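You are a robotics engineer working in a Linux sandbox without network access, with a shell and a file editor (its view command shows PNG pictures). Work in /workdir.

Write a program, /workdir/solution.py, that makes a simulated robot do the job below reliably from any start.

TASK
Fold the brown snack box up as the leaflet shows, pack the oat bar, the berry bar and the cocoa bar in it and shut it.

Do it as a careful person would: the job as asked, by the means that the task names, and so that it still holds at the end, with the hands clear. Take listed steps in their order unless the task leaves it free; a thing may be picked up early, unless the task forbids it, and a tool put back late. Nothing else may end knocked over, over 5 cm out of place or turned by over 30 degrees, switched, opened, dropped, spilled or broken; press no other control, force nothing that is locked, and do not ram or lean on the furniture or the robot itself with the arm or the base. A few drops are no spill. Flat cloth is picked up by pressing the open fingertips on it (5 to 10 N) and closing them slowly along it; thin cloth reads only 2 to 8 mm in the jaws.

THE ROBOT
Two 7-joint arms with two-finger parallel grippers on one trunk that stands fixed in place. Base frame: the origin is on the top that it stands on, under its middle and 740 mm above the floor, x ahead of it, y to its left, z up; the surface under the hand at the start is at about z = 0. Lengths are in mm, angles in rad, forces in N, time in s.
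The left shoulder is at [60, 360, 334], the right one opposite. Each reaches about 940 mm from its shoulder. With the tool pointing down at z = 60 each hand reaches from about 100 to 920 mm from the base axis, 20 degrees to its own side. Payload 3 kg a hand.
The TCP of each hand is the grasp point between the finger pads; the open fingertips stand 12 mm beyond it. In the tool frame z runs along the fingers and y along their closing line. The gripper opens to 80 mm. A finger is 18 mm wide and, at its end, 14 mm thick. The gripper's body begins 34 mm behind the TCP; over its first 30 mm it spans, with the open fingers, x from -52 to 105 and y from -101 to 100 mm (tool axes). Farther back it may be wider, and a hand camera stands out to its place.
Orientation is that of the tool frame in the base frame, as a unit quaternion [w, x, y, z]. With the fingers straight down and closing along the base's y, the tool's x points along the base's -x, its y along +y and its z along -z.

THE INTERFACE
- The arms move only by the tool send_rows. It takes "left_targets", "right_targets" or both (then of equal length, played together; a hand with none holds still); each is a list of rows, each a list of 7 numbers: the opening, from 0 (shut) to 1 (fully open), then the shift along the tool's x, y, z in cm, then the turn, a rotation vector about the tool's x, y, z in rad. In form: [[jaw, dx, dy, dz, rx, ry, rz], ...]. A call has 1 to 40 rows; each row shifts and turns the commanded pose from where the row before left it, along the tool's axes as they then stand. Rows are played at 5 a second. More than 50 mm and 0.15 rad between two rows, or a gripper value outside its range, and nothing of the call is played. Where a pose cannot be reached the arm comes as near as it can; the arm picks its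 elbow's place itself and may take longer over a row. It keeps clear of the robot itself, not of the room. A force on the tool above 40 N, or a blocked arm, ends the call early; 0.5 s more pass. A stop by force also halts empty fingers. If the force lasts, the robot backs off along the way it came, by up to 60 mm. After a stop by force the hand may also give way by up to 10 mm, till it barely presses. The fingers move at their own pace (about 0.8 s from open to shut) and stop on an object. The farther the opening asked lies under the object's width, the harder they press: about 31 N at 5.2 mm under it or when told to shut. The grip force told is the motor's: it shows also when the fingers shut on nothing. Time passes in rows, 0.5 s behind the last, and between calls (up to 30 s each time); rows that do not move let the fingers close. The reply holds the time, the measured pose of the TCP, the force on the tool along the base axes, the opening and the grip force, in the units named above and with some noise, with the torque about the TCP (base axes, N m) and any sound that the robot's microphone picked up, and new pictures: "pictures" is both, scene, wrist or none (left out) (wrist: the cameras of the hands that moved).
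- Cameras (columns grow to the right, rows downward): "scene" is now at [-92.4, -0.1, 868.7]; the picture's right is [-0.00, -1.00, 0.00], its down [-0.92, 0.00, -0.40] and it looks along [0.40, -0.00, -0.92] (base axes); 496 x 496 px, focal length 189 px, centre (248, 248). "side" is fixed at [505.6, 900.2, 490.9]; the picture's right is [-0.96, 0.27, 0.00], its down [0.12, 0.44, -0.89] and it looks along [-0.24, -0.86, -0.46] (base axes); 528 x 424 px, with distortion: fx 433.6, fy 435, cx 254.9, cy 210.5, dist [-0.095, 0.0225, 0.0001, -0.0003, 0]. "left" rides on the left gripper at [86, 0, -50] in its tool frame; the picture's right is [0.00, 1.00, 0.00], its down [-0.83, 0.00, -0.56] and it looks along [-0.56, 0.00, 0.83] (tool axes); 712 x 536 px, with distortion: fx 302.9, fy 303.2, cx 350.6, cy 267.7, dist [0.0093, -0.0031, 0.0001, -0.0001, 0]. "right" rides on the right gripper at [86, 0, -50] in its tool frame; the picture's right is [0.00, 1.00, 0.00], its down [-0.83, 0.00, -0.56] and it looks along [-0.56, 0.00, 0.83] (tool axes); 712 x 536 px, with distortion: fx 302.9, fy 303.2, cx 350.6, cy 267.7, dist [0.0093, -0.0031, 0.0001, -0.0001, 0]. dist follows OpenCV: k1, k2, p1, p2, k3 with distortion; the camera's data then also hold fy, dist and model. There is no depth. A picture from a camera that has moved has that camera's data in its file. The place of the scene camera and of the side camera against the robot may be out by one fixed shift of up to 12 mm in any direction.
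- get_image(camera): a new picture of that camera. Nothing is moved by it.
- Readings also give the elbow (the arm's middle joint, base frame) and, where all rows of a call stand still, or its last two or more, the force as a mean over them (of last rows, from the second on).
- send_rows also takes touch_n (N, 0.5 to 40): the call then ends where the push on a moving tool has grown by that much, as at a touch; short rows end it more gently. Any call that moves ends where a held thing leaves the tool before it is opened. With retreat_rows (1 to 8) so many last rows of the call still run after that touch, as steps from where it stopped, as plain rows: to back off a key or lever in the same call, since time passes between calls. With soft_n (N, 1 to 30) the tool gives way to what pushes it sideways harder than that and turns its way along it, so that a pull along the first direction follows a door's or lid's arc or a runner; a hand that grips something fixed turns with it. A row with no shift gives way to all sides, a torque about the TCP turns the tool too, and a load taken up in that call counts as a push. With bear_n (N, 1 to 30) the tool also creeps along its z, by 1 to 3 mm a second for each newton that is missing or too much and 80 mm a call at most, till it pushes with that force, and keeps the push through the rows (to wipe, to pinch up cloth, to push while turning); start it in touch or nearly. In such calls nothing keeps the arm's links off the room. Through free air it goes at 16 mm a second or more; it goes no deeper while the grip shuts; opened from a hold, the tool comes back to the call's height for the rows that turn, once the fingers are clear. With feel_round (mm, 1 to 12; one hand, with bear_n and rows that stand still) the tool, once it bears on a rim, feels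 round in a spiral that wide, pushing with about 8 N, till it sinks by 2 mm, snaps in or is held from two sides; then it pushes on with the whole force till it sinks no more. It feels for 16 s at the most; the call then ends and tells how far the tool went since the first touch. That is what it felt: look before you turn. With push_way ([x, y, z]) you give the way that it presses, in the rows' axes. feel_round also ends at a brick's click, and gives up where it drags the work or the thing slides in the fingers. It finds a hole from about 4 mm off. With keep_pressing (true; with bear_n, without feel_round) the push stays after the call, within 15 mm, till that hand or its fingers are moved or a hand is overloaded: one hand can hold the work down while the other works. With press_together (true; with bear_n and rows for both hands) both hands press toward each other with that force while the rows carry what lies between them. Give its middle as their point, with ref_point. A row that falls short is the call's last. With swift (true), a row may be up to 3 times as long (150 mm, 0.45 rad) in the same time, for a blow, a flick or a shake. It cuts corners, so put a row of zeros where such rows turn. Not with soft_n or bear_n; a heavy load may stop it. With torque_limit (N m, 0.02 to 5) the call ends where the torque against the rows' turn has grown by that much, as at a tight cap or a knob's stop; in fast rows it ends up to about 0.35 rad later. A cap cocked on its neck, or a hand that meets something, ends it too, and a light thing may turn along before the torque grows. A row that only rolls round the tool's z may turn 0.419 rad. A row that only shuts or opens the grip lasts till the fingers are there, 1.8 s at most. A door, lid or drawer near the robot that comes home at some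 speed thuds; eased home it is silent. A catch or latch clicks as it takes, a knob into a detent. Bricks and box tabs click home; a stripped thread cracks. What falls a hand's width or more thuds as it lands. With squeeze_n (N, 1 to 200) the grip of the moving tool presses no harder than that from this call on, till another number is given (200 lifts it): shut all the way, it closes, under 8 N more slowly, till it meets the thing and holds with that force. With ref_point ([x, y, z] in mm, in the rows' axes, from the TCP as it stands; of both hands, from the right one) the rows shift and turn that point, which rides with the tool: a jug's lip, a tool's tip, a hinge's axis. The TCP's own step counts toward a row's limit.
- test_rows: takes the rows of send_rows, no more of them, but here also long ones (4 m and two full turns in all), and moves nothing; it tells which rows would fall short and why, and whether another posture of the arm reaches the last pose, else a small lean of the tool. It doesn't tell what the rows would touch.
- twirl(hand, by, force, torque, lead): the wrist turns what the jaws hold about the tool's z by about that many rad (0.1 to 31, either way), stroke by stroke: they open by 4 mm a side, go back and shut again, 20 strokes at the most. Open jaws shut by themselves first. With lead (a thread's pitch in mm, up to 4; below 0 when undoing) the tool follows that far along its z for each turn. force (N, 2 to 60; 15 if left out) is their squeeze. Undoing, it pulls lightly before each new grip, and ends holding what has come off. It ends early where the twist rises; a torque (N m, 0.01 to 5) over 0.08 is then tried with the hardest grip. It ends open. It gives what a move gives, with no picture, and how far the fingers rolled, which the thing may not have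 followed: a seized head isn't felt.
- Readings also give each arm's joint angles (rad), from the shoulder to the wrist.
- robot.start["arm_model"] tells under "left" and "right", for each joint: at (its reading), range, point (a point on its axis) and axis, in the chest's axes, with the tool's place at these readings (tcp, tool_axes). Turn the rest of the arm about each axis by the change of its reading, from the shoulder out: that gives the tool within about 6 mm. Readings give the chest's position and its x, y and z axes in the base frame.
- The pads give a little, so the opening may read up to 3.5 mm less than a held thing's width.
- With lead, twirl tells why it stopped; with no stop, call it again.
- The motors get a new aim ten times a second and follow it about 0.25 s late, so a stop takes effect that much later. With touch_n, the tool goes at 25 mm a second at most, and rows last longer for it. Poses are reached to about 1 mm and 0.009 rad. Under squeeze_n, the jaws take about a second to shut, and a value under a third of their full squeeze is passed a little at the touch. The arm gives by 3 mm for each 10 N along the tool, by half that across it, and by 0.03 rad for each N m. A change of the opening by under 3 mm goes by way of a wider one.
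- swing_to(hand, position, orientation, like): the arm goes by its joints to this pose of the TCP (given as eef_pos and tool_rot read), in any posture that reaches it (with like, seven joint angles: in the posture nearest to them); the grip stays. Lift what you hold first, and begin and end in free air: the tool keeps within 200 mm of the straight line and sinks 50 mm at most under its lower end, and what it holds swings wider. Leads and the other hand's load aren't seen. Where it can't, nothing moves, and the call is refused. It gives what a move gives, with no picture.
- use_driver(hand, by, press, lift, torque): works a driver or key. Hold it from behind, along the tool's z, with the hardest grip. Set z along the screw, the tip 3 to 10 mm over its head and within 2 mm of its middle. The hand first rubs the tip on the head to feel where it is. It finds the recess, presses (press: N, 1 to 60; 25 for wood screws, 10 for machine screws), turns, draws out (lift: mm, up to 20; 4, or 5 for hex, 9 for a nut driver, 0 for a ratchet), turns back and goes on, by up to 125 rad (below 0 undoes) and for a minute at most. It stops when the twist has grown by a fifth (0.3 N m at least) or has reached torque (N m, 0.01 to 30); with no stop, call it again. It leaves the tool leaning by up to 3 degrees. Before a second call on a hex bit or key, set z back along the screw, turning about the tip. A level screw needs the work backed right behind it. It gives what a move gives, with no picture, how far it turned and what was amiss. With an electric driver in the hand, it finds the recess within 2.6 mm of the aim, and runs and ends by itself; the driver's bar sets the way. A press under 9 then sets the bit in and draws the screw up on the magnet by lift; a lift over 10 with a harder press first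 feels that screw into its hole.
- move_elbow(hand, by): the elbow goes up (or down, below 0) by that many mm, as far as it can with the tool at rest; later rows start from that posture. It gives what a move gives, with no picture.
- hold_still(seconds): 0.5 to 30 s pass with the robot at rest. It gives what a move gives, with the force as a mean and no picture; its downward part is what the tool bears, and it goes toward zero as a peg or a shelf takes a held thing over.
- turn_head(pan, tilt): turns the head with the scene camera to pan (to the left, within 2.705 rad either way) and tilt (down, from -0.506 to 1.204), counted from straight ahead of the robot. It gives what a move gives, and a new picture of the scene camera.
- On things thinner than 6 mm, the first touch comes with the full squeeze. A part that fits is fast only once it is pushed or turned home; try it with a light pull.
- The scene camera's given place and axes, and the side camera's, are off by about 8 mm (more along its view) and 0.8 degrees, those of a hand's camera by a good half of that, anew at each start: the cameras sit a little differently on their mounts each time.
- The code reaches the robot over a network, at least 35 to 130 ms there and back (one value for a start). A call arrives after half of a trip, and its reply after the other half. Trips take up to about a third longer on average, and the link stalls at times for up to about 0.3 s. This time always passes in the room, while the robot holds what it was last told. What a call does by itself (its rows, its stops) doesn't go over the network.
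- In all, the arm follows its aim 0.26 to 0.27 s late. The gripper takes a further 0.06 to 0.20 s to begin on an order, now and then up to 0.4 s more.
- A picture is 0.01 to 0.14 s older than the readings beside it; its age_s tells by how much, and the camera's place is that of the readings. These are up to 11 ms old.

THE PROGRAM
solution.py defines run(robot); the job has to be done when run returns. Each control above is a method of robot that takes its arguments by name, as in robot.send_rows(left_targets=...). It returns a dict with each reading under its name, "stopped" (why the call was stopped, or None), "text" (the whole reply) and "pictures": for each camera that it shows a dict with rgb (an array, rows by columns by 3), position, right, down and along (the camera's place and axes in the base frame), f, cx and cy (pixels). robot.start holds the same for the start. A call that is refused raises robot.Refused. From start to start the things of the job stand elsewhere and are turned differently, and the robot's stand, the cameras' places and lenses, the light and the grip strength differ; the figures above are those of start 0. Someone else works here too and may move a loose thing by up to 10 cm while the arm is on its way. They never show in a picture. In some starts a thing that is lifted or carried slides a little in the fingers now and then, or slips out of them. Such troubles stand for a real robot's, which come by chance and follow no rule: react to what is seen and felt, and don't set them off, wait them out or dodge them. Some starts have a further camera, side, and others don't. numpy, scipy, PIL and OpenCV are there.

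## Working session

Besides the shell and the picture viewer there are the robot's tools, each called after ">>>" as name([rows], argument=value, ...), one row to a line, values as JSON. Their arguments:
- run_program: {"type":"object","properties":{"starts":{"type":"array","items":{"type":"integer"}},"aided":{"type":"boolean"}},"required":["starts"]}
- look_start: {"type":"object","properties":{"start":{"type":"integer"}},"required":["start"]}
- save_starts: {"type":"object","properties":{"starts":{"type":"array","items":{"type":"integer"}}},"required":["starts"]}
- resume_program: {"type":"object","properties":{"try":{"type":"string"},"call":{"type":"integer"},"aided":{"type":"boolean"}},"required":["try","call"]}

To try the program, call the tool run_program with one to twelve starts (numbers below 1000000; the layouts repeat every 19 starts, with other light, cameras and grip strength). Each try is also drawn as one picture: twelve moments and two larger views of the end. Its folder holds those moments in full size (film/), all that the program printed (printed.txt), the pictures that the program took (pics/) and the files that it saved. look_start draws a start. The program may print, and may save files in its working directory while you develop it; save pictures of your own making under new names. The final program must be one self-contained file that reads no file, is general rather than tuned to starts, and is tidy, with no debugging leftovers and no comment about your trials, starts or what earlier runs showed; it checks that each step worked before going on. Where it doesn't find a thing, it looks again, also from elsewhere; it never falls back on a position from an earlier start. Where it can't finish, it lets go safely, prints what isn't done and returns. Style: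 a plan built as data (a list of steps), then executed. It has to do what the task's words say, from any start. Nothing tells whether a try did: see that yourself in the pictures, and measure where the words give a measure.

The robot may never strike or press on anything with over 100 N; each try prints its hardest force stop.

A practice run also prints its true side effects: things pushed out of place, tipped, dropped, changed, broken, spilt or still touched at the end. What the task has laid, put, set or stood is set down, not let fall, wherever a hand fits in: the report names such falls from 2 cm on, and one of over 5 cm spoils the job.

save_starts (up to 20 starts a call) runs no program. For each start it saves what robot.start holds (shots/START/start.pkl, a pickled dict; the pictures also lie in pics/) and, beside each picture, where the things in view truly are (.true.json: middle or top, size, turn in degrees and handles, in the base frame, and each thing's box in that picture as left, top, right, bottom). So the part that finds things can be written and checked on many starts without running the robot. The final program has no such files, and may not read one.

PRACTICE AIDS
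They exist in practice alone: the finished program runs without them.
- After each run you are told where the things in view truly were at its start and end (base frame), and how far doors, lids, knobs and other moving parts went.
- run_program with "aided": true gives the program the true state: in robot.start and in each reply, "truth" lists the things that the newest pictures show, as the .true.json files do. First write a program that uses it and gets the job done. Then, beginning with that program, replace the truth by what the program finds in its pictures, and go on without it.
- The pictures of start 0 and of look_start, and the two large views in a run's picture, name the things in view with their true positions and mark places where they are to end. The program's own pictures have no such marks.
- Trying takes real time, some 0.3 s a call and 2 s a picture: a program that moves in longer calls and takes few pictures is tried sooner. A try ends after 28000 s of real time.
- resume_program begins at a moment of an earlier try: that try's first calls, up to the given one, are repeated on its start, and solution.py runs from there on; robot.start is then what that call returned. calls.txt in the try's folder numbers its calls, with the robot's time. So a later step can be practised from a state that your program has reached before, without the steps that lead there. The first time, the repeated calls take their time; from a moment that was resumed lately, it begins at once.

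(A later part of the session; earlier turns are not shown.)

```bash
cd /workdir && wc -l core.py arms.py ways.py job.py dbg.py && cat core.py
```

```text
  360 core.py
  234 arms.py
  306 ways.py
  579 job.py
  118 dbg.py
 1597 total
import math
from collections import namedtuple
from itertools import product

import cv2
import numpy as np
from scipy.spatial.transform import Rotation

X, Y, Z = np.eye(3)
OTHER = {'left': 'right', 'right': 'left'}


class Trouble(Exception):
    """A step cannot be carried out."""


# ---------------------------------------------------------------- geometry

def vec(*parts):
    return np.array(parts, float)


def norm(v):
    return np.linalg.norm(v, axis=-1)


def sin(deg):
    return math.sin(math.radians(deg))


def cos(deg):
    return math.cos(math.radians(deg))


def wrap(deg, period=360):
    return (deg + period / 2) % period - period / 2


def rot(axis, deg):
    x, y, z = axis
    K = np.array([[0, -z, y], [z, 0, -x], [-y, x, 0]])
    return np.eye(3) + sin(deg) * K + (1 - cos(deg)) * K @ K


def rotvec(R):
    return Rotation.from_matrix(R).as_rotvec()


def heading(deg):
    return vec(cos(deg), sin(deg), 0)


def down(azimuth, lean=0, roll=0):
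    """Fingers down, the camera toward azimuth; lean > 0 tips the wrist to the camera's side."""
    return rot(Z, azimuth) @ rot(Y, lean) @ rot(X, roll) @ np.diag([1., -1, -1])


def between(a, b, step, turn=0.14):
    """Evenly spaced poses after a, up to and including b."""
    rv = rotvec(a[1].T @ b[1])
    n = max(1, math.ceil(max(norm(b[0] - a[0]) / step, norm(rv) / turn)))
    return [(a[0] + (b[0] - a[0]) * k / n, a[1] @ Rotation.from_rotvec(rv * k / n).as_matrix())
            for k in range(1, n + 1)]


# ---------------------------------------------------------------- the arms

DH = [(0, 334, 0), (0, 0, -90), (0, 316, 90), (82.5, 0, 90), (-82.5, 384, -90), (0, 0, 90), (88, 0, 90)]
SIGN = {'right': vec(1, 1, 1, -1, 1, -1, 1), 'left': vec(-1, 1, -1, -1, -1, -1, -1)}
ZERO = vec(0, 0, 0, 0, 0, math.pi, 0)
LIMITS = np.array([[-2.862, 2.862], [-1.728, 1.728], [-2.862, 2.862], [0.105, 3.037],
                   [-2.862, 2.862], [-0.576, 3.124], [-3.648, 2.077]])
BASE = {'left': vec(60, 360, 0), 'right': vec(60, -360, 0)}
TOOL = np.array([[-1, 0, 0, 0], [0, -1, 0, 0], [0, 0, 1, 207], [0, 0, 0, 1.]])
HAND, FINGER = 8, 9
# Spheres that cover an arm: link, centre in the link's frame, radius.
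SPHERES = np.array(
    [(0, 0, 0, 20, 75), (0, 0, 0, 80, 65), (0, 0, 0, 140, 58), (0, -70, 30, 25, 55), (0, -70, -30, 25, 55),
     (1, 0, -75, 0, 56), (1, 0, -30, 0, 60), (1, 0, -25, -70, 58), (1, 0, 0, -130, 60),
     (2, 0, 0, 30, 58), (2, 0, 0, 75, 56), (2, 0, -70, 25, 58), (2, 0, -130, 0, 58), (2, 0, -180, 0, 56),
     (3, 0, 0, -100, 58), (3, 25, 15, -55, 56), (3, 82, 58, 0, 54), (3, 82, 25, 0, 55),
     (4, 0, 0, 25, 55), (4, 0, 0, 58, 54), (4, -55, 50, 15, 56), (4, -82, 100, 0, 57),
     (5, 0, 35, 0, 50), (5, 0, 82, 0, 49), (5, 0, 0, -230, 56), (5, 0, 35, -180, 52), (5, 0, 72, -135, 34),
     (5, 0, 85, -95, 32), (5, 0, 88, -55, 38),
     (6, 0, 0, 5, 50), (6, 45, 0, 0, 50), (6, 88, 38, 0, 45), (6, 88, -10, 0, 46),
     (7, 0, 0, 70, 46), (7, 0, 55, 85, 28), (7, 0, -55, 85, 28)]
    + [(HAND, 0, y, z, r) for y in range(-80, 81, 20) for z, r in ((-55, 23), (-85, 28))]
    + [(HAND, -35, 0, -54, 21), (HAND, -35, 0, -70, 21), (HAND, 45, 0, -88, 14), (HAND, 66, 0, -78, 12),
       (HAND, 88, 0, -66, 23)]
    + [(FINGER, 0, s * y, z, r) for s in (1, -1) for y, z, r in ((8, 3, 10), (10, -18, 13))], float)
LINK, RADIUS = SPHERES[:, 0].astype(int), SPHERES[:, 4]
MAST = np.array([(0, 0, 15, 48), (0, 0, 55, 40), (50, 10, 90, 18), (50, -10, 90, 18)]
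                + [(x, 0, 90, 28) for x in (20, -20, -60, -100)]
                + [(-6 - 0.195 * (z - 100), 0, z, 21) for z in range(110, 860, 20)], float)


def frames(hand, Q):
    """Frames of the base, the seven links and the tool for each row of joint angles."""
    angles = SIGN[hand] * Q + ZERO
    c, s = np.cos(angles), np.sin(angles)
    F = np.zeros((len(Q), 9, 4, 4))
    F[:, 0] = np.eye(4)
    F[:, 0, :3, 3] = BASE[hand]
    for j, (a, d, twist) in enumerate(DH):
        ca, sa = round(cos(twist)), round(sin(twist))
        T = np.zeros((len(Q), 4, 4))
        T[:, 0, 0], T[:, 0, 1] = c[:, j], -s[:, j]
        T[:, 1, 0], T[:, 1, 1] = s[:, j] * ca, c[:, j] * ca
        T[:, 2, 0], T[:, 2, 1] = s[:, j] * sa, c[:, j] * sa
        T[:, :, 2:] = [[0, a], [-sa, -sa * d], [ca, ca * d], [0, 1]]
        F[:, j + 1] = F[:, j] @ T
    F[:, 8] = F[:, 7] @ TOOL
    return F


def tool_pose(hand, q):
    T = frames(hand, q[None])[0, 8]
    return T[:3, 3], T[:3, :3]


def solve(hand, P, R, Q, pull=0):
    """Joint angles near Q for the poses P, R, and which of them were reached."""
    rest, Q = Q, Q.copy()
    todo = np.arange(len(Q))
    for k in range(pull + 14):
        F = frames(hand, Q[todo])
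        miss = np.c_[(P[todo] - F[:, 8, :3, 3]) / 300, rotvec(R[todo] @ F[:, 8, :3, :3].transpose(0, 2, 1))]
        if k >= pull:
            off = np.abs(miss).max(1) > 1e-3
            todo, F, miss = todo[off], F[off], miss[off]
            if not len(todo):
                break
        axes = F[:, 1:8, :3, 2] * SIGN[hand][:, None]
        Jt = np.concatenate([np.cross(axes, (F[:, 8:, :3, 3] - F[:, 1:8, :3, 3]) / 300), axes], 2)
        J = Jt.transpose(0, 2, 1)
        drift = (0.7 * (k < pull) * (rest[todo] - Q[todo]))[..., None]
        step = (drift + Jt @ np.linalg.solve(J @ Jt + 1e-5 * np.eye(6), miss[..., None] - J @ drift))[..., 0]
        Q[todo] += step * np.minimum(1, 0.5 / (np.abs(step).max(1, keepdims=True) + 1e-9))
    reached = np.ones(len(Q), bool)
    reached[todo] = False
    return Q, reached


def usual_posture(hand, P, R, swivel):
    wrist, sign = P - R[:, :, 2] * 207 - BASE[hand], SIGN[hand][0]
    bearing = np.arctan2(wrist[:, 1], wrist[:, 0])
    roll = math.pi - sign * (np.arctan2(-R[:, 0, 1], R[:, 1, 1]) + math.pi - bearing)
    one = np.ones(len(P))
    return np.c_[sign * bearing - 1.2 * swivel, 0.1 - 0.3 * np.abs(swivel) * one, 1.2 * swivel * one, 2.5 * one,
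                 0.6 * swivel * one, 0.6 * one, (roll + 3.927) % (2 * math.pi) - 3.927]


def joint_room(Q):
    return np.minimum(Q - LIMITS[:, 0], LIMITS[:, 1] - Q).min(-1)


def spheres(hand, Q, jaw):
    centres = SPHERES[:, 1:4].copy()
    if hand == 'left':
        centres[np.isin(LINK, (1, 3, 5)), 1] *= -1
        centres[np.isin(LINK, (2, 4, 6)), 2] *= -1
    centres[LINK == FINGER, 1] += np.sign(centres[LINK == FINGER, 1]) * 40 * jaw
    F = frames(hand, Q)[:, np.minimum(LINK, HAND)]
    return (F[..., :3, :3] @ centres[..., None])[..., 0] + F[..., :3, 3]


def distances(A, B):
    squares = (A * A).sum(-1)[..., None] + (B * B).sum(-1)[..., None, :] - 2 * A @ np.swapaxes(B, -1, -2)
    return np.sqrt(np.maximum(squares, 0))


def arms_apart(A, B):
    """Gap between two arms' spheres; hands are known better than links and may come closer."""
    sure = 15 * np.outer(LINK >= HAND, LINK >= HAND)
    return (distances(A, B) - (RADIUS[:, None] + RADIUS - sure)).min((-1, -2))


# ---------------------------------------------------------------- the box

def both_sides(name, parent, hinge, outward, outline):
    return {name + tag: (parent.replace('*', tag), (s * hinge[0], hinge[1]), (s * outward[0], outward[1]),
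                         [(s * u, v) for u, v in outline][::s]) for tag, s in (('+', 1), ('-', -1))}


def symmetric(half):
    return half + [(-u, v) for u, v in half[::-1]]


# Panels of the flat blank in the box's frame (u across, v toward the front wall):
# parent, a point on the crease, direction away from the parent, outline.
PANELS = {
    'floor': (None, (0, -91.5), (0, 1), symmetric([(86.3, -91.5), (86.3, 91.5)])),
    **both_sides('side', 'floor', (86.3, 0), (1, 0), [(86.3, -89), (135.3, -89), (135.3, 89), (86.3, 89)]),
    **both_sides('front ear', 'side*', (112, 88), (0, 1),
                 [(90.5, 89), (133, 89), (133, 129.5), (123, 149.5), (90.5, 149.5)]),
    **both_sides('back ear', 'side*', (112, -88), (0, -1),
                 [(91.5, -89), (91.5, -143.5), (123, -143.5), (133, -123.5), (133, -89)]),
    'front': ('floor', (0, 91.5), (0, 1), symmetric([(88.5, 91.5), (88.5, 138.5)])),
    'top': ('front', (0, 138.5), (0, 1), symmetric([(86, 138.5), (86, 145.6)])),
    'inner': ('top', (0, 145.6), (0, 1), symmetric([(84.5, 145.6), (82, 192.5)])),
    'back': ('floor', (0, -91.5), (0, -1), symmetric([(88.5, -139), (88.5, -91.5)])),
    'lid': ('back', (0, -139), (0, -1), symmetric([(84, -312), (84, -139)])),
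    'flap': ('lid', (0, -312), (0, -1), symmetric([(67, -353), (78, -312)])),
    **both_sides('wing', 'lid', (82, -225), (1, 0),
                 [(84, -306), (123, -291), (123, -187), (106, -159), (92, -147), (84, -145)])}
CARD, WALL = 3.0, 50.5
BAR = vec(120, 36, 19)


class Box:
    """Where the box lies, how far each crease is folded and how far the tray is tipped back (degrees)."""

    def __init__(self, xy=(0, 0), yaw=0, angles=None):
        self.xy, self.yaw = vec(*xy[:2]), yaw
        self.angles = {**dict.fromkeys(PANELS, 0.0), **(angles or {})}

    def moved(self, xy, yaw):
        return Box(xy, yaw, self.angles)

    def folded(self, angles):
        return Box(self.xy, self.yaw, {**self.angles, **angles})

    @property
    def R(self):
        return rot(Z, self.yaw)

    def at(self, *p):
        return np.r_[self.xy, 0] + self.R @ vec(*p)

    def local(self, p):
        return (p - np.r_[self.xy, 0]) @ self.R

    def pose(self, p, R):
        return self.at(*p), self.R @ R

    def placements(self):
        """For each panel the turn and shift that take its flat outline to where it is."""
        placed = {}
        for name, (parent, hinge, outward, _) in PANELS.items():
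            R0, t0 = placed[parent] if parent else (self.R, np.r_[self.xy, 0])
            R, pivot = rot((outward[1], -outward[0], 0), self.angles[name]), vec(*hinge, CARD / 2)
            placed[name] = (R0 @ R, t0 + R0 @ (pivot - R @ pivot))
        return placed

    def outline(self, names=PANELS):
        return np.vstack([np.c_[PANELS[name][3], np.zeros(len(PANELS[name][3]))] @ R.T + t
                          for name, (R, t) in self.placements().items() if name in names])

    def blocks(self):
        blocks = []
        for name, (R, t) in self.placements().items():
            outline = np.array(PANELS[name][3])
            low, high = outline.min(0), outline.max(0)
            blocks.append((R, t + R @ vec(*(low + high) / 2, CARD / 2), vec(*(high - low) / 2, CARD / 2)))
        return blocks


# ---------------------------------------------------------------- planning

def block_gap(P, radii, blocks):
    gap = np.full(P.shape[:-2], 999.0)
    for R, centre, half in blocks:
        d = np.abs((P - centre) @ R) - half
        gap = np.minimum(gap, (norm(np.maximum(d, 0)) + np.minimum(d.max(-1), 0) - radii).min(-1))
    return gap


def easel_gap(P, radii, xy, yaw):
    L = (P - np.r_[xy, 0]) @ rot(Z, yaw)
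    faces = np.maximum(-0.879 * (L[..., 0] + 96.5) + 0.477 * L[..., 2], 0.986 * (L[..., 0] - 96.5) + 0.166 * L[..., 2])
    section, end = np.maximum(faces, L[..., 2] - 265), np.abs(L[..., 1]) - 210
    outside = np.hypot(np.maximum(section, 0), np.maximum(end, 0))
    return (outside + np.minimum(np.maximum(section, end), 0) - radii).min(-1)


# One hand's way through some poses, as wished and as the arm would take it.
Way = namedtuple('Way', 'hand jaw poses cost detail', defaults=(0, None))
Track = namedtuple('Track', 'way Q spheres room cost')


class Room:
    """What the arms have to keep clear of."""

    def __init__(self):
        self.box, self.easel, self.things = Box(), None, {}
        self.wall, self.ahead = -555, 610
        self.barred = []        # postures to which the robot found no way

    def gaps(self, hand, Q, jaw, fingers=True):
        P = spheres(hand, Q, jaw)
        moving, outer = LINK >= 2, (LINK >= 5) & (fingers | (LINK < FINGER))
        M, O = P[:, moving], P[:, outer]
        gaps = {
            'joints': joint_room(Q) * 200,
            'mast': (distances(M, MAST[:, :3]) - RADIUS[moving, None] - MAST[:, 3]).min((1, 2)),
            'itself': (distances(O, P[:, LINK <= 1]) - RADIUS[outer, None] - RADIUS[LINK <= 1]).min((1, 2)),
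            'wall': (M[..., 1] - RADIUS[moving]).min(1) - self.wall,
            'ahead': (np.maximum(self.ahead - O[..., 0] + 0.3 * O[..., 2], O[..., 2] - 280) - RADIUS[outer]).min(1),
            'table': (O[..., 2] - RADIUS[outer]).min(1) + 10,
            'box': block_gap(O, RADIUS[outer], self.box.blocks()) + 10,
            'things': block_gap(O, RADIUS[outer], self.things.values()) + 10}
        if self.easel:
            gaps['easel'] = easel_gap(M, RADIUS[moving], *self.easel)
        return P, gaps

    def tracks(self, ways, ignore=(), swivels=(0, 0.35, -0.35, 0.7, -0.7)):
        """All postures that take the ways, best first; from its third pose on a way may move the box."""
        found = []
        for hand, jaw, count in sorted({(w.hand, w.jaw, len(w.poses)) for w in ways}):
            group = [w for w in ways if (w.hand, w.jaw, len(w.poses)) == (hand, jaw, count)]
            index, swivel = np.repeat(np.arange(len(group)), len(swivels)), np.tile(swivels, len(group))
            P, R = (np.array([[pose[i] for pose in w.poses] for w in group]) for i in (0, 1))
            Q = usual_posture(hand, P[index, 0], R[index, 0], swivel)
            room, history = np.full(len(Q), 999.0), []
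            for k in range(count):
                if not len(Q):
                    break
                Q, reached = solve(hand, P[index, k], R[index, k], Q, pull=0 if k else 8)
                S, gaps = self.gaps(hand, Q, jaw, fingers=False)
                wrist = P[index, k] - 207 * R[index, k, :, 2] - BASE[hand]
                gaps['cramped'] = np.maximum(norm(wrist[:, :2]) - 245, wrist[:, 2] - 470)
                room = np.min([room] + [gap for name, gap in gaps.items()
                                        if name not in ignore and (name != 'box' or k < 2)], 0)
                keep = reached & (room > 0)
                history = [(q[keep], s[keep]) for q, s in history + [(Q, S)]]
                Q, room, index, swivel = Q[keep], room[keep], index[keep], swivel[keep]
            found += [Track(group[index[i]], np.array([q[i] for q, _ in history]), np.array([s[i] for _, s in history]),
                            room[i], group[index[i]].cost + 4 * abs(swivel[i])) for i in range(len(Q))]
        found = [t for t in found if not any(t.way.hand == hand and np.abs(t.Q[0] - q).max() < 0.2 for hand, q in self.barred)]
        return sorted(found, key=lambda t: -merit(t.room, t.cost))


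AMPLE = 35


def merit(room, cost):
    return np.minimum(room, AMPLE) - cost


def best_pair(workers, holders, extra=lambda worker, holder: 0):
    """The tracks for two hands that leave the most room, and that room."""
    best = (-999, None, None, -999)
    for worker in workers:
        side, y = np.sign(BASE[worker.way.hand][1]), worker.way.poses[0][0][1]
        mates = [(t, worker.cost + t.cost + extra(worker.way.detail, t.way.detail) + max(0, side * (t.way.poses[0][0][1] - y) - 60) / 4)
                 for t in holders if t.way.hand != worker.way.hand]
        mates = [(t, cost) for t, cost in mates if merit(min(worker.room, t.room), cost) > best[0]]
        if not mates:
            continue
        cost, room = vec(*(c for _, c in mates)), vec(*(min(t.room, worker.room) for t, _ in mates))
        alive = np.arange(len(mates))
        for k, held in [(k, -1) for k in range(len(worker.spheres))[::-1]] + [(0, 0)]:
            if len(alive):
                others = np.array([mates[i][0].spheres[held] for i in alive])
                room[alive] = np.minimum(room[alive], arms_apart(worker.spheres[k], others))
                alive = alive[merit(room[alive], cost[alive]) > best[0]]
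        if len(alive):
            i = alive[np.argmax(merit(room[alive], cost[alive]))]
            best = (merit(room[i], cost[i]), worker, mates[i][0], room[i])
    return best[1:]
```

```bash
cd /workdir && cat arms.py ways.py
```

```text
# ---------------------------------------------------------------- moving

TIP = 12.2          # the fingertips stand this far beyond the TCP
LEAST_ROOM = 6


def parked(hand, position, azimuth):
    p, R = vec(*position)[None], down(azimuth)[None]
    return solve(hand, p, R, usual_posture(hand, p, R, 0), pull=8)[0][0]


PARKED = {'left': parked('left', (280, 530, 380), 160), 'right': parked('right', (330, -378, 370), 180)}


class Arms:
    """Moves the two arms and keeps track of what they were last told."""

    def __init__(self, robot, room):
        self.robot, self.room, self.reply = robot, room, robot.start
        self.jaw = {hand: round(min(1.0, self.width(hand) / 80), 1) for hand in OTHER}
        self.aim = {hand: self.pose(hand) for hand in OTHER}
        self.engaged, self.clicks = set(), 0
        self.random = np.random.default_rng(0)

    def pose(self, hand):
        w, x, y, z = self.reply[hand + '_tool_rot']
        return vec(*self.reply[hand + '_eef_pos']), Rotation.from_quat([x, y, z, w]).as_matrix()

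    def joints(self, hand):
        return vec(*self.reply[hand + '_joint angles'])

    def force(self, hand):
        return vec(*self.reply[hand + '_contact_force'])

    def width(self, hand):
        return self.reply[hand + '_width']

    def body(self, hand):
        return spheres(hand, self.joints(hand)[None], self.jaw[hand])[0]

    def rows(self, hand, poses, step):
        """Rows from the last aim through the poses; a pose's third item is a new opening."""
        last, rows = self.aim[hand], []
        for pose in poses:
            part = between(last, pose, step)
            jaws = np.linspace(self.jaw[hand], pose[2] if len(pose) > 2 else self.jaw[hand], len(part) + 1)[1:]
            for jaw, (p, R) in zip(jaws, part):
                rows.append([float(x) for x in (jaw, *((p - last[0]) @ last[1] / 10), *rotvec(last[1].T @ R))])
                last = (p, R)
            self.jaw[hand] = float(jaws[-1])
        return rows

    def move(self, hand, *poses, step=40, still=0, push=None, may_stop=False, **options):
        """Takes the tool through the poses; tells whether it got to the end."""
        rows = self.rows(hand, poses, step)
        rows += [[self.jaw[hand], 0, 0, 0, 0, 0, 0]] * still
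        if push is not None:
            options['push_way'] = [float(x) for x in push @ self.aim[hand][1]]
        stopped = None
        while rows and not stopped:
            self.reply = self.robot.send_rows(**{hand + '_targets': rows[:40]}, pictures='none', **options)
            stopped = self.reply['stopped'] or ('out of reach' in self.reply['text'] and 'out of reach')
            self.clicks += sum(line.count('click') for line in self.reply['text'].split('\n') if 'heard' in line)
            rows = rows[40:]
        wanted = poses[-1][:2] if poses else self.aim[hand]
        (p, R), force = self.pose(hand), self.force(hand)
        loaded = norm(force) > 2
        if loaded:
            p = p - R @ (vec(0.15, 0.15, 0.3) * (force @ R))
        if stopped:
            self.aim[hand] = (p, R if norm(rotvec(R.T @ wanted[1])) > 0.02 else wanted[1])
        elif 'bear_n' in options or (norm(force) < 12 and np.abs(p - wanted[0]).max() > 1.6):
            self.aim[hand] = (p, wanted[1])
        else:
            self.aim[hand] = wanted
        if stopped and not may_stop:
            raise Trouble(f'the {hand} hand was stopped: {stopped}')
        return not stopped

    def shift(self, hand, by, **options):
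        p, R = self.aim[hand]
        return self.move(hand, (p + by, R), **options)

    def grip(self, hand, jaw, **options):
        if jaw != self.jaw[hand] or options:
            self.jaw[hand] = jaw
            self.move(hand, still=1, **options)

    def wait(self, seconds):
        self.reply = self.robot.hold_still(seconds=seconds)

    def release(self, hand):
        if hand in self.engaged:
            self.engaged.discard(hand)
            self.shift(hand, 8 * Z, may_stop=True)

    def rise(self, hand, height=85):
        self.release(hand)
        for _ in range(3):
            if self.aim[hand][0][2] > height - 2 or self.shift(hand, Z * (height - self.aim[hand][0][2]), may_stop=True):
                return

    def routes(self, hand, goal, search, vias=(), margin=26):
        """Lists of postures that lead to the goal by free straight joint moves, simple ones first."""
        start, other = self.joints(hand), self.body(OTHER[hand])

        def gaps(Q):
            S, found = self.room.gaps(hand, Q, self.jaw[hand])
            return np.array([found.pop('joints') + 20, arms_apart(S, other), *found.values()])

        at_ends = gaps(np.array([start, goal])).min(1, keepdims=True)
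        need = np.minimum(np.minimum(at_ends - 3, 0.65 * at_ends), margin)

        def free(a, b):
            Q = np.linspace(a, b, int(np.abs(b - a).max() / 0.04) + 2)
            return (gaps(Q[len(Q) // 8::len(Q) // 4 + 1]) >= need).all() and (gaps(Q) >= need).all()

        def escapes(q):
            (p, R), side = tool_pose(hand, q), np.sign(BASE[hand][1])
            steps = np.array([(0, 0, 60), (0, 0, 130), (0, 0, 220), (60, 0, 130), (0, 100 * side, 60),
                              (60, 120 * side, 150), (80, 0, 260), (0, -50 * side, 100)])
            Q, reached = solve(hand, p + steps, np.tile(R, (len(steps), 1, 1)), np.tile(q, (len(steps), 1)))
            Q = [*Q[reached]] + [q + vec(0, -a, 0, -b, 0, a + b, 0) for a, b in ((0.3, 0), (0.35, 0.25), (0.6, 0.4))]
            return [[q]] + [[q, higher] for higher in Q if free(q, higher)]

        def shortened(path):
            k = next(k for k in range(len(path) - 1, 0, -1) if k == 1 or free(path[0], path[k]))
            return [path[k]] + (shortened(path[k:]) if k < len(path) - 1 else [])

        if free(start, goal):
            yield [goal]
        for via in vias:
            path = [start, *via, goal]
            if all(free(a, b) for a, b in zip(path, path[1:])):
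                yield shortened(path)
        trees = escapes(start), escapes(goal)
        joined = [a + b[::-1] for a in trees[0] for b in trees[1]][1:]
        for path in sorted(joined, key=lambda path: norm(np.diff(path, axis=0)).sum() + 0.3 * len(path)):
            if all(free(a, b) for a, b in zip(path, path[1:])):
                yield path[1:]
        for k in range(2000 if search else 0):
            mine, yours = trees[k % 2], trees[1 - k % 2]
            path = mine[self.random.integers(len(mine))]
            path = path + [path[-1] + self.random.normal(0, 0.25, 7)]
            if free(*path[-2:]):
                mine.append(path)
                mate = min(yours, key=lambda p: norm(p[-1] - path[-1]))
                if free(path[-1], mate[-1]):
                    a, b = (mate, path) if k % 2 else (path, mate)
                    yield shortened(a + b[::-1])

    def leg(self, hand, goal):
        """One straight joint move; a short one goes by rows where the robot will not swing."""
        start, (p, R) = self.joints(hand), tool_pose(hand, goal)
        x, y, z, w = Rotation.from_matrix(R).as_quat().tolist()
        try:
            self.reply = self.robot.swing_to(hand=hand, position=p.tolist(), orientation=[w, x, y, z], like=goal.tolist())
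        except self.robot.Refused:
            return np.abs(goal - start).max() < 0.7 and self.move(
                hand, *[tool_pose(hand, q) for q in np.linspace(start, goal, 7)[1:]], may_stop=True)
        self.aim[hand] = self.pose(hand)
        if self.reply['stopped']:
            raise Trouble(f'the {hand} arm was stopped: {self.reply["stopped"]}')
        return True

    def try_swing(self, hand, goal, search=False):
        if np.abs(self.joints(hand) - goal).max() < 0.02:
            return True
        routes = self.routes(hand, goal, search)
        for _ in range(5):
            route, before = next(routes, None), self.reply
            if route is None or all(self.leg(hand, q) for q in route):
                return route is not None
            if self.reply is not before:
                routes = self.routes(hand, goal, search)
        return False

    def swing(self, hand, goal):
        other = OTHER[hand]
        if self.try_swing(hand, goal):
            return
        if other not in self.engaged:
            self.rise(other)
            self.try_swing(other, PARKED[other])
        if not self.try_swing(hand, goal, search=True):
            self.room.barred.append((hand, goal))
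            raise Trouble(f'no free way for the {hand} arm')

    def glide(self, hand, goal):
        """Like a swing, but low and in short legs, through the lane between the robot and the leaflet."""
        Q = np.linspace(self.joints(hand), goal, 8)
        F = frames(hand, Q)[:, 8]
        line, vias = np.linspace(F[0, :3, 3], F[-1, :3, 3], 8), []
        for up, x in product((0, 50), (300, 250, 340)):
            lane = np.maximum(x, 60 + np.sqrt(np.maximum(0, (x + 25) ** 2 - (line[:, 1] - BASE[hand][1]) ** 2)))
            via, reached = solve(hand, np.c_[lane, line[:, 1], line[:, 2] + up], F[:, :3, :3], Q)
            vias += [via[reached], via[1:-1][reached[1:-1]]]
        route = next(self.routes(hand, goal, True, vias, 12), None)
        if route is None:
            raise Trouble(f'no free way for the {hand} arm')
        for a, b in zip([Q[0]] + route, route):
            for q in np.linspace(a, b, int(np.abs(b - a).max() / 0.5) + 2)[1:]:
                p, R = tool_pose(hand, q)
                p[2] = max(p[2], line[:, 2].min())
                if not self.leg(hand, solve(hand, p[None], R[None], q[None])[0][0]):
                    raise Trouble(f'no free way for the {hand} arm')

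    def park(self, hand):
        self.rise(hand)
        self.swing(hand, PARKED[hand])

    def begin(self, track):
        """Brings a hand to the start of its track, with the other arm out of the way."""
        hand, other = track.way.hand, OTHER[track.way.hand]
        self.rise(hand)
        if other not in self.engaged and arms_apart(track.spheres, self.body(other)).min() < 40:
            self.park(other)
        self.grip(hand, track.way.jaw)
        self.swing(hand, track.Q[0])
        return hand

    def options(self, ways, ignore=()):
        """The tracks for these ways that leave room for the other arm, best first."""
        found = []
        for track in self.room.tracks([w for w in ways if w.hand not in self.engaged], ignore):
            other = OTHER[track.way.hand]
            body = self.body(other) if other in self.engaged else spheres(other, PARKED[other][None], 1)[0]
            found.append(track._replace(room=min(track.room, arms_apart(track.spheres, body).min())))
        return sorted((t for t in found if t.room >= LEAST_ROOM), key=lambda t: -merit(t.room, t.cost))

    def choose(self, ways, ignore=()):
        return next(iter(self.options(ways, ignore)), None)


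# ---------------------------------------------------------------- where the fingers go

Edge = namedtuple('Edge', 'azimuth crease length')
EDGES = {'side+': Edge(0, 86.3, 49), 'side-': Edge(180, 86.3, 49), 'front': Edge(90, 91.5, 101),
         'flap': Edge(-90, 312, 41), 'wing+': Edge(0, 82, 41), 'wing-': Edge(180, 82, 41)}
BACK_CREASE = vec(0, -91.5, 1.5)


def sign_of(name):
    return 1 if name.endswith('+') else -1


def tips_at(box, p, R):
    return box.pose(p - R[:, 2] * TIP, R)


def lies_flat(box, u, v, azimuth):
    """Whether there is flat card under both open fingertips."""
    flat = [np.float32(PANELS[name][3]) for name, (R, _) in box.placements().items() if R[2, 2] > 0.995]
    tips = [vec(u, v, 0) + a * heading(azimuth) + b * heading(azimuth + 90) for a in (-15, 15) for b in (-62, 62)]
    return all(any(cv2.pointPolygonTest(outline, tuple(tip[:2]), False) >= 0 for outline in flat) for tip in tips)


def holding(box, spots, azimuths, leans=(0, -15, -30)):
    """Ways to press the card down with the open fingertips."""
    return [Way(hand, 1.0, [tips_at(box, vec(u, v, z), down(az, lean)) for z in (70, CARD)], abs(lean) / 10, (u, v, az, lean))
            for (u, v), az in product(spots, azimuths) if lies_flat(box, u, v, az) for lean, hand in product(leans, OTHER)]


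def holding_lid(box, spots, azimuths):
    """Ways to press the raised lid down on the table, which tips the tray up."""
    def on_lid(u, v, R, angle, above=0):
        T, R = rot(X, -angle), rot(X, -0.6 * angle) @ R
        p = BACK_CREASE + T @ (vec(u, v, CARD) - BACK_CREASE)
        return tips_at(box, p + Z * (above + 54 * abs(R[:, 1] @ T[:, 2])), R)

    raised = box.angles['back']
    return [Way(hand, 1.0, [on_lid(u, v, down(az, lean), *at) for at in ((raised, 25), (raised,), (raised / 2,), (0,))],
                abs(lean) / 10, (u, v, az, lean))
            for (u, v), az, lean, hand in product(spots, azimuths, (0, -15, -30), OTHER)]


class Lifter:
    """The flat side of the shut fingers, facing the free edge of a panel."""

    def __init__(self, box, edge, along, flipped):
        self.box, self.edge, self.along = box, edge, along
        self.R = rot(Z, edge.azimuth) @ rot(Y, -1.5) @ rot(X, 4) @ down(180 * flipped)
        self.face = vec(8.7 if flipped else -8.7, 0, TIP)
        self.inward = -box.R @ heading(edge.azimuth)

    def pose(self, out, z):
        """The face's lower edge that far out from the crease and that high."""
        azimuth = self.edge.azimuth
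        p = heading(azimuth) * (self.edge.crease + out) + heading(azimuth + 90) * self.along + Z * z
        return self.box.pose(p - self.R @ self.face, self.R)

    def place(self, p, R):
        p = self.box.local(p + R @ self.face)
        return p @ heading(self.edge.azimuth) - self.edge.crease, p[2]

    def folding(self, angle):
        """First the face pushes the panel's edge, then the fingertip its outside, at last straight down."""
        length = self.edge.length
        if angle < 80:
            return self.pose(length * cos(angle), length * sin(angle) - 10)
        radius = (length - 8) * (cos(136) / cos(angle) if angle > 136 else 1)
        return self.pose(radius * cos(angle) + 1.5 * sin(angle), 1.5 + radius * sin(angle) - 1.5 * cos(angle))


def lifting(box, name, alongs, end):
    edge, ways = EDGES[name], []
    for along, flipped, hand in product(alongs, (0, 1), OTHER):
        lifter = Lifter(box, edge, along, flipped)
        ways.append(Way(hand, 0.0, [lifter.pose(edge.length + 6, 70), lifter.pose(edge.length + 6, 1), lifter.pose(*end)],
                        abs(along - np.mean(alongs)) / 20 + 3 * flipped, (along, flipped)))
    return ways


def side_ways(box, name):
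    s = sign_of(name)
    spots = [(-s * d, v) for d in (30, 60) for v in (-60, -30, 0, 30, 60)]
    return (lifting(box, name, (-65, -35, 0, 35, 65), (-30, 30)), holding(box, spots, (0, 25, -25, 180, 155, 205)),
            lambda lifter, holder: max(0, abs(lifter[0] * s - holder[1]) - 25) / 3)


def peg(box, name, angle, azimuth, lean, z=16):
    """The shut fingers against the outside of an ear that stands at that angle."""
    su, sv, R = sign_of(name), 1 if name.startswith('front') else -1, down(azimuth, lean)
    along, normal = vec(-su * sin(angle), sv * cos(angle), 0), vec(-su * cos(angle), -sv * sin(angle), 0)
    radius = np.interp(angle, (10, 60), (51 + 3 * sv, 40))
    p = vec(su * 88, sv * 88, z + TIP) + along * radius - normal * (np.abs(normal @ R) @ vec(9.5, 16, 0) + 1.5)
    return box.pose(p, R)


def ear_ways(box, name, start, top):
    corner = vec(*PANELS[name][1])
    sweep = [(start, 70), *product(np.linspace(start, top, 5), [16])]
    pegs = [Way(hand, 0.0, [peg(box, name, a, az, lean, z) for a, z in sweep],
                abs(lean) / 3, (az, lean)) for az, lean, hand in product(range(0, 360, 30), (0, 12, -12), OTHER)]
    spots = [spot for spot in product((-50, -20, 20, 50), (-210, -170, -115, -50, 0, 50, 115, 145))
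             if 130 < norm(spot - corner) < 290]
    return (pegs, holding(box, spots, range(0, 360, 45), (0, -20)),
            lambda _, holder: max(0, norm(holder[:2] - corner) - 190) / 10)


def front_ways(box):
    return lifting(box, 'front', (-12, 0, 12), (-42, 50)), holding(box, [(u, -58) for u in (-20, 0, 20)], (-90,), (0,))


def inner_wall(front, top, inner, along):
    """A point on the inner wall's outside, as distance from the front crease and height."""
    total = front + top + inner
    return (47 * heading(front) + 7.1 * heading(front + top) + along * heading(total) + 1.5 * heading(total - 90)
            + 1.5 * Y)[:2]


def fork(box, u, azimuth, inner, outer, z):
    """Jaws astride the front wall, their pads that far outside its crease."""
    return (*tips_at(box, vec(u, 91.5 + (inner + outer) / 2, z), down(azimuth)), (outer - inner) / 80)


def fork_ways(box):
    forks = [Way(hand, 0.5, [fork(box, u, az, out, out + 40, z)[:2] for out, z in ((70, 110), (70, 72), (-25, 50), (-30, 20))],
                 abs(u) / 10, (u, az)) for u, az, hand in product((-48, -25, 0, 25, 48), (0, 180), OTHER)]
    return (forks, holding(box, list(product((-20, 0, 20), (-118, -170))), (90, -90), (0, -20)),
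            lambda _, holder: abs(holder[1] + 118) / 8)


def tipping(box, u, azimuth, angle, z=36):
    """A hand on the front wall, with the tray tipped that far about the back crease."""
    R = rot(X, angle)
    return box.pose(BACK_CREASE + R @ (vec(u, 88, z) - BACK_CREASE), R @ down(azimuth))


def tipping_ways(box):
    return [Way(hand, 0.5, [tipping(box, u, az, 0, 85)] + [tipping(box, u, az, a) for a in (0, 30, 60, 90)],
                abs(u) / 10, (u, az)) for u, az, hand in product((-30, 0, 30), (0, 180), OTHER)]


def lid_pressed(box):
    return box.folded({'floor': box.angles['back'], 'lid': 0})


def lid_part_ways(box, name):
    if name == 'flap':
        return (lifting(box, name, (-30, 0, 30), (-15, 25)),
                holding_lid(box, list(product((-15, 0, 15), (-180, -205))), (90, -90)))
    s = sign_of(name)
    return (lifting(box, name, (-270 * s, -240 * s, -210 * s), (-25, 12)),
            holding_lid(box, list(product((-30 * s, -55 * s), (-245, -225))), (0, 25, -25, 180, 155, 205)),
            lambda lifter, holder: max(0, abs(lifter[0] * s - holder[1]) - 20) / 3)


# The lid's way over: angles of the back wall and the lid, the finger's distance from the lid's crease, the hand's tilt.
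LID_WAY = [(20, 0, 162, 45), (41, 2, 162, 45), (53, 3, 162, 45), (68, 6, 150, 45), (80, 14, 148, 45), (88, 26, 120, 45),
           (90, 38, 68, 45), (90, 48, 66, 45), (90, 59, 67, 42), (90, 65, 68, 39), (90, 79, 68, 31.5), (90, 90, 68, 29.5)]


def pusher(box, u, azimuth, lean, total, behind=0, above=0):
    """The open jaws at the lid's outside: the front finger pushes it, the rear one ends behind the back wall."""
    back, _, reach, tilt = (np.interp(total, [b + a for b, a, _, _ in LID_WAY], column) for column in zip(*LID_WAY))
    R, across = rot(X, tilt) @ rot(Y, lean) @ down(azimuth), rot(X, tilt) @ Y
    normal, along = rot(X, -total) @ -Z, rot(X, -total) @ -Y
    p = BACK_CREASE + vec(u, -behind, above) + rot(X, -back) @ (-47 * Y) + normal * (1.5 + 8.7 * abs(normal @ R[:, 0]))
    if total < 60:
        p += 174.5 * along + rot(X, tilt - 15) @ (-11 * Z) - 14.3 * across
    else:
        p += reach * along + normal * 14.3 * max(0, -normal @ across)
    return tips_at(box, p - 40 * across, R)


def tucker(box, u, v, z, lean=25):
    """The shut fingers before the box; v and z are those of the lower edge that faces it."""
    R = down(90, lean)
    return tips_at(box, vec(u, v, z) + 8.7 * R[:, 0], R)


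def on_flap(box, u, total, flap, off=0, reach=22):
    a = 180 - total
    p = vec(-91.5, 48.5, 0) + 173 * heading(a) + reach * heading(a - flap) + (1.5 + off) * heading(a - flap + 90)
    return tucker(box, u, p[0], p[1])


def shutting_ways(box, start):
    pushers = [Way('right', 1.0, [pusher(box, *how, start, 25, 75), pusher(box, *how, start, 25)]
                   + [pusher(box, *how, a) for a in (max(start, 75), max(start, 115), 138, 180)],
                   abs(how[0]) / 4 + how[2] / 2, how) for how in product((-20, 0, 20), (0, 180), (0, 10, 20))]
    tuckers = [Way('left', 0.0, [tucker(box, u, v, z, 30) for v, z in ((140, 125), (125, 45), (93.5, 40))]
                   + [tucker(box, u, 78, 55)], abs(u) / 10, u) for u in (-20, 0, 20)]
    return pushers, tuckers


def stops(box, goal, count):
    """The box on its way to the goal, never nearer to the leaflet than need be."""
    way = [box.moved(box.xy + (goal.xy - box.xy) * k / count, box.yaw + (goal.yaw - box.yaw) * k / count)
           for k in range(count + 1)]
    for stop in way[1:-1]:
        stop.xy[0] -= max(0, stop.outline()[:, 0].max() - max(410, box.outline()[:, 0].max(), goal.outline()[:, 0].max()))
    return way


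def trailed(box, spot, stiffness, by):
    """Where the blank gets to when one spot of it is drawn along: it trails behind like a cart."""
    arm, yaw = spot + 65 * Y, box.yaw
    for _ in range(6):
        yaw += math.degrees(np.cross(rot(Z, yaw) @ arm, by / 6)[2] / (arm @ arm + stiffness))
    return box.moved(box.at(*spot) + by - rot(Z, yaw) @ spot, yaw)


def sliding_ways(box, goal):
    """One corner of the shut fingers pressed on a flat panel; strokes that end nearer the goal cost less."""
    def miss(end):
        return (norm(end.xy - goal.xy) / 4 + 2 * max(0, abs(end.yaw - goal.yaw) - 17)
                + max(0, end.outline()[:, 0].max() - 410))

    ways = []
    for name, (R, _) in box.placements().items():
        outline = np.array(PANELS[name][3])
        middle, half = (outline.min(0) + outline.max(0)) / 2, np.ptp(outline, axis=0) / 2
        spread = [(-50, 0, 50) if size > 80 else (0,) for size in half]
        for offset, longest in product(product(*spread), (170, 70)) if R[2, 2] > 0.995 and half.min() > 15 else ():
            spot = vec(*middle + offset, 0)
            by = box.moved(goal.xy, np.clip(box.yaw, goal.yaw - 12, goal.yaw + 12)).at(*spot) - box.at(*spot)
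            by *= min(1, longest / max(norm(by), 1))
            end = trailed(box, spot, 150 ** 2 + 11 * half @ half, by)
            if miss(end) < miss(box) - 1.5:
                tip, cost = box.at(*spot) + CARD * Z, miss(end)
                ways += [Way(hand, 0.0, [(p + 65 * Z, R), (p, R), (p + 1.08 * by, R), (p + by + 70 * Z, R)], cost, end)
                         for azimuth, hand in product(range(0, 360, 45), OTHER)
                         for R in [down(azimuth, -10, 8)] for p in [tip - R @ vec(-8.7, 14.3, TIP)]]
    return ways


def hooking_ways(box, by):
    """The open fingers behind the shut box's far wall, to draw it toward the robot."""
    return [Way(hand, 1.0, [tips_at(box, vec(u, 0, z), down(*attitude)) for u, z in ((104, 100), (104, 39), (100 - by, 39))])
            for attitude, hand in product(((180, 10), (0, -10)), OTHER)]


def on_wall(box, u, v, azimuth, z=36):
    return box.pose((u, v, z), down(azimuth))


def carrying_ways(box, goal):
    walls, way = [sign_of(name) for name in ('side+', 'side-') if box.angles[name] > 65], stops(box, goal, 4)
    return [Way(hand, 0.5, [on_wall(stop, s * 89, v, az, z) for stop, z in ((box, 85), *product(way, [36]), (goal, 85))],
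                abs(v) / 20 + max(0, *(-np.sign(BASE[hand][1]) * stop.at(s * 89, v, 0)[1] - 100 for stop in way)) / 4,
                (s * 89, v, az))
            for s, v, az, hand in product(walls, (-50, 0, 50), (90, -90), OTHER)]


def on_leaflet(xy, yaw, side, back=0, lift=0):
    """The jaws astride the middle of the leaflet's top edge."""
    up = vec(0.477, 0, 0.879) / math.hypot(0.477, 0.879)
    R = rot(Z, yaw) @ np.c_[side * Y, np.cross(-up, side * Y), -up]
    return np.r_[xy, lift] + rot(Z, yaw) @ (vec(49, 0, 264) + up * (back - 18)), R


def leaflet_ways(place, goal):
    return [Way(hand, 0.7, [on_leaflet(*at, side, back) for at, back in ((place, 70), (place, 0), (goal, 0), (goal, 70))],
                4 * (side * BASE[hand][1] < 0), side) for side, hand in product((1, -1), OTHER)]


# Where a bar lies: the middle of its underside and the direction of its length.
Place = namedtuple('Place', 'x y z yaw')


def bar_block(place):
    return rot(Z, place.yaw), vec(*place[:3]) + Z * BAR[2] / 2, BAR / 2


def footprint(place, length=BAR[0], width=BAR[1]):
    grid = np.array(list(product(np.linspace(-0.5, 0.5, 13), np.linspace(-0.5, 0.5, 7), (0,))))
    return vec(*place[:3]) + grid * (length, width, 0) @ rot(Z, place.yaw).T


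def reaches_into(place, area, margin=8):
    corners = footprint(place, *(BAR[:2] + 2 * margin))[[0, 6, 90, 84], :2]
    return cv2.intersectConvexConvex(area, np.float32(corners))[0] > 0


def on_bar(place, lean=0, above=0):
    return vec(*place[:3]) + Z * (7 + TIP + above + 6 * abs(sin(lean))), down(place.yaw, lean)


def bar_ways(places, leans, hands, lift):
    """The jaws across a bar that lies, or is to lie, at one of the places; these come with their costs."""
    return [Way(hand, 0.65, [on_bar(turned, lean, above) for above in (max(lift, 70), 0, lift)], cost + abs(lean) / 4, (turned, lean))
            for (place, cost), turn, lean, hand in product(places, (0, 180), leans, hands)
            for turned in [place._replace(yaw=place.yaw + turn)]]


def dragging_ways(place, by):
    """The half open fingertips pressed on a bar's top, the hand lying along it."""
    top = vec(*place[:3]) + Z * (BAR[2] + TIP)
    return [Way(hand, 0.5, [(p, down(place.yaw + turn)) for p in (top + 65 * Z, top, top + by)])
            for turn, hand in product((90, -90), OTHER)]


def viewing_ways(target, distance, hands, azimuths):
    """Ways to have a hand's camera look at the target from that far, best from straight above."""
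    return [Way(hand, 1.0, [(target - R @ (distance * vec(-sin(24), 0, cos(24)) + vec(86, 0, -50)), R)], (lean + 24) / 2)
            for hand, az, lean in product(hands, azimuths, (-24, -5, 15)) for R in [down(az, lean)]]
```

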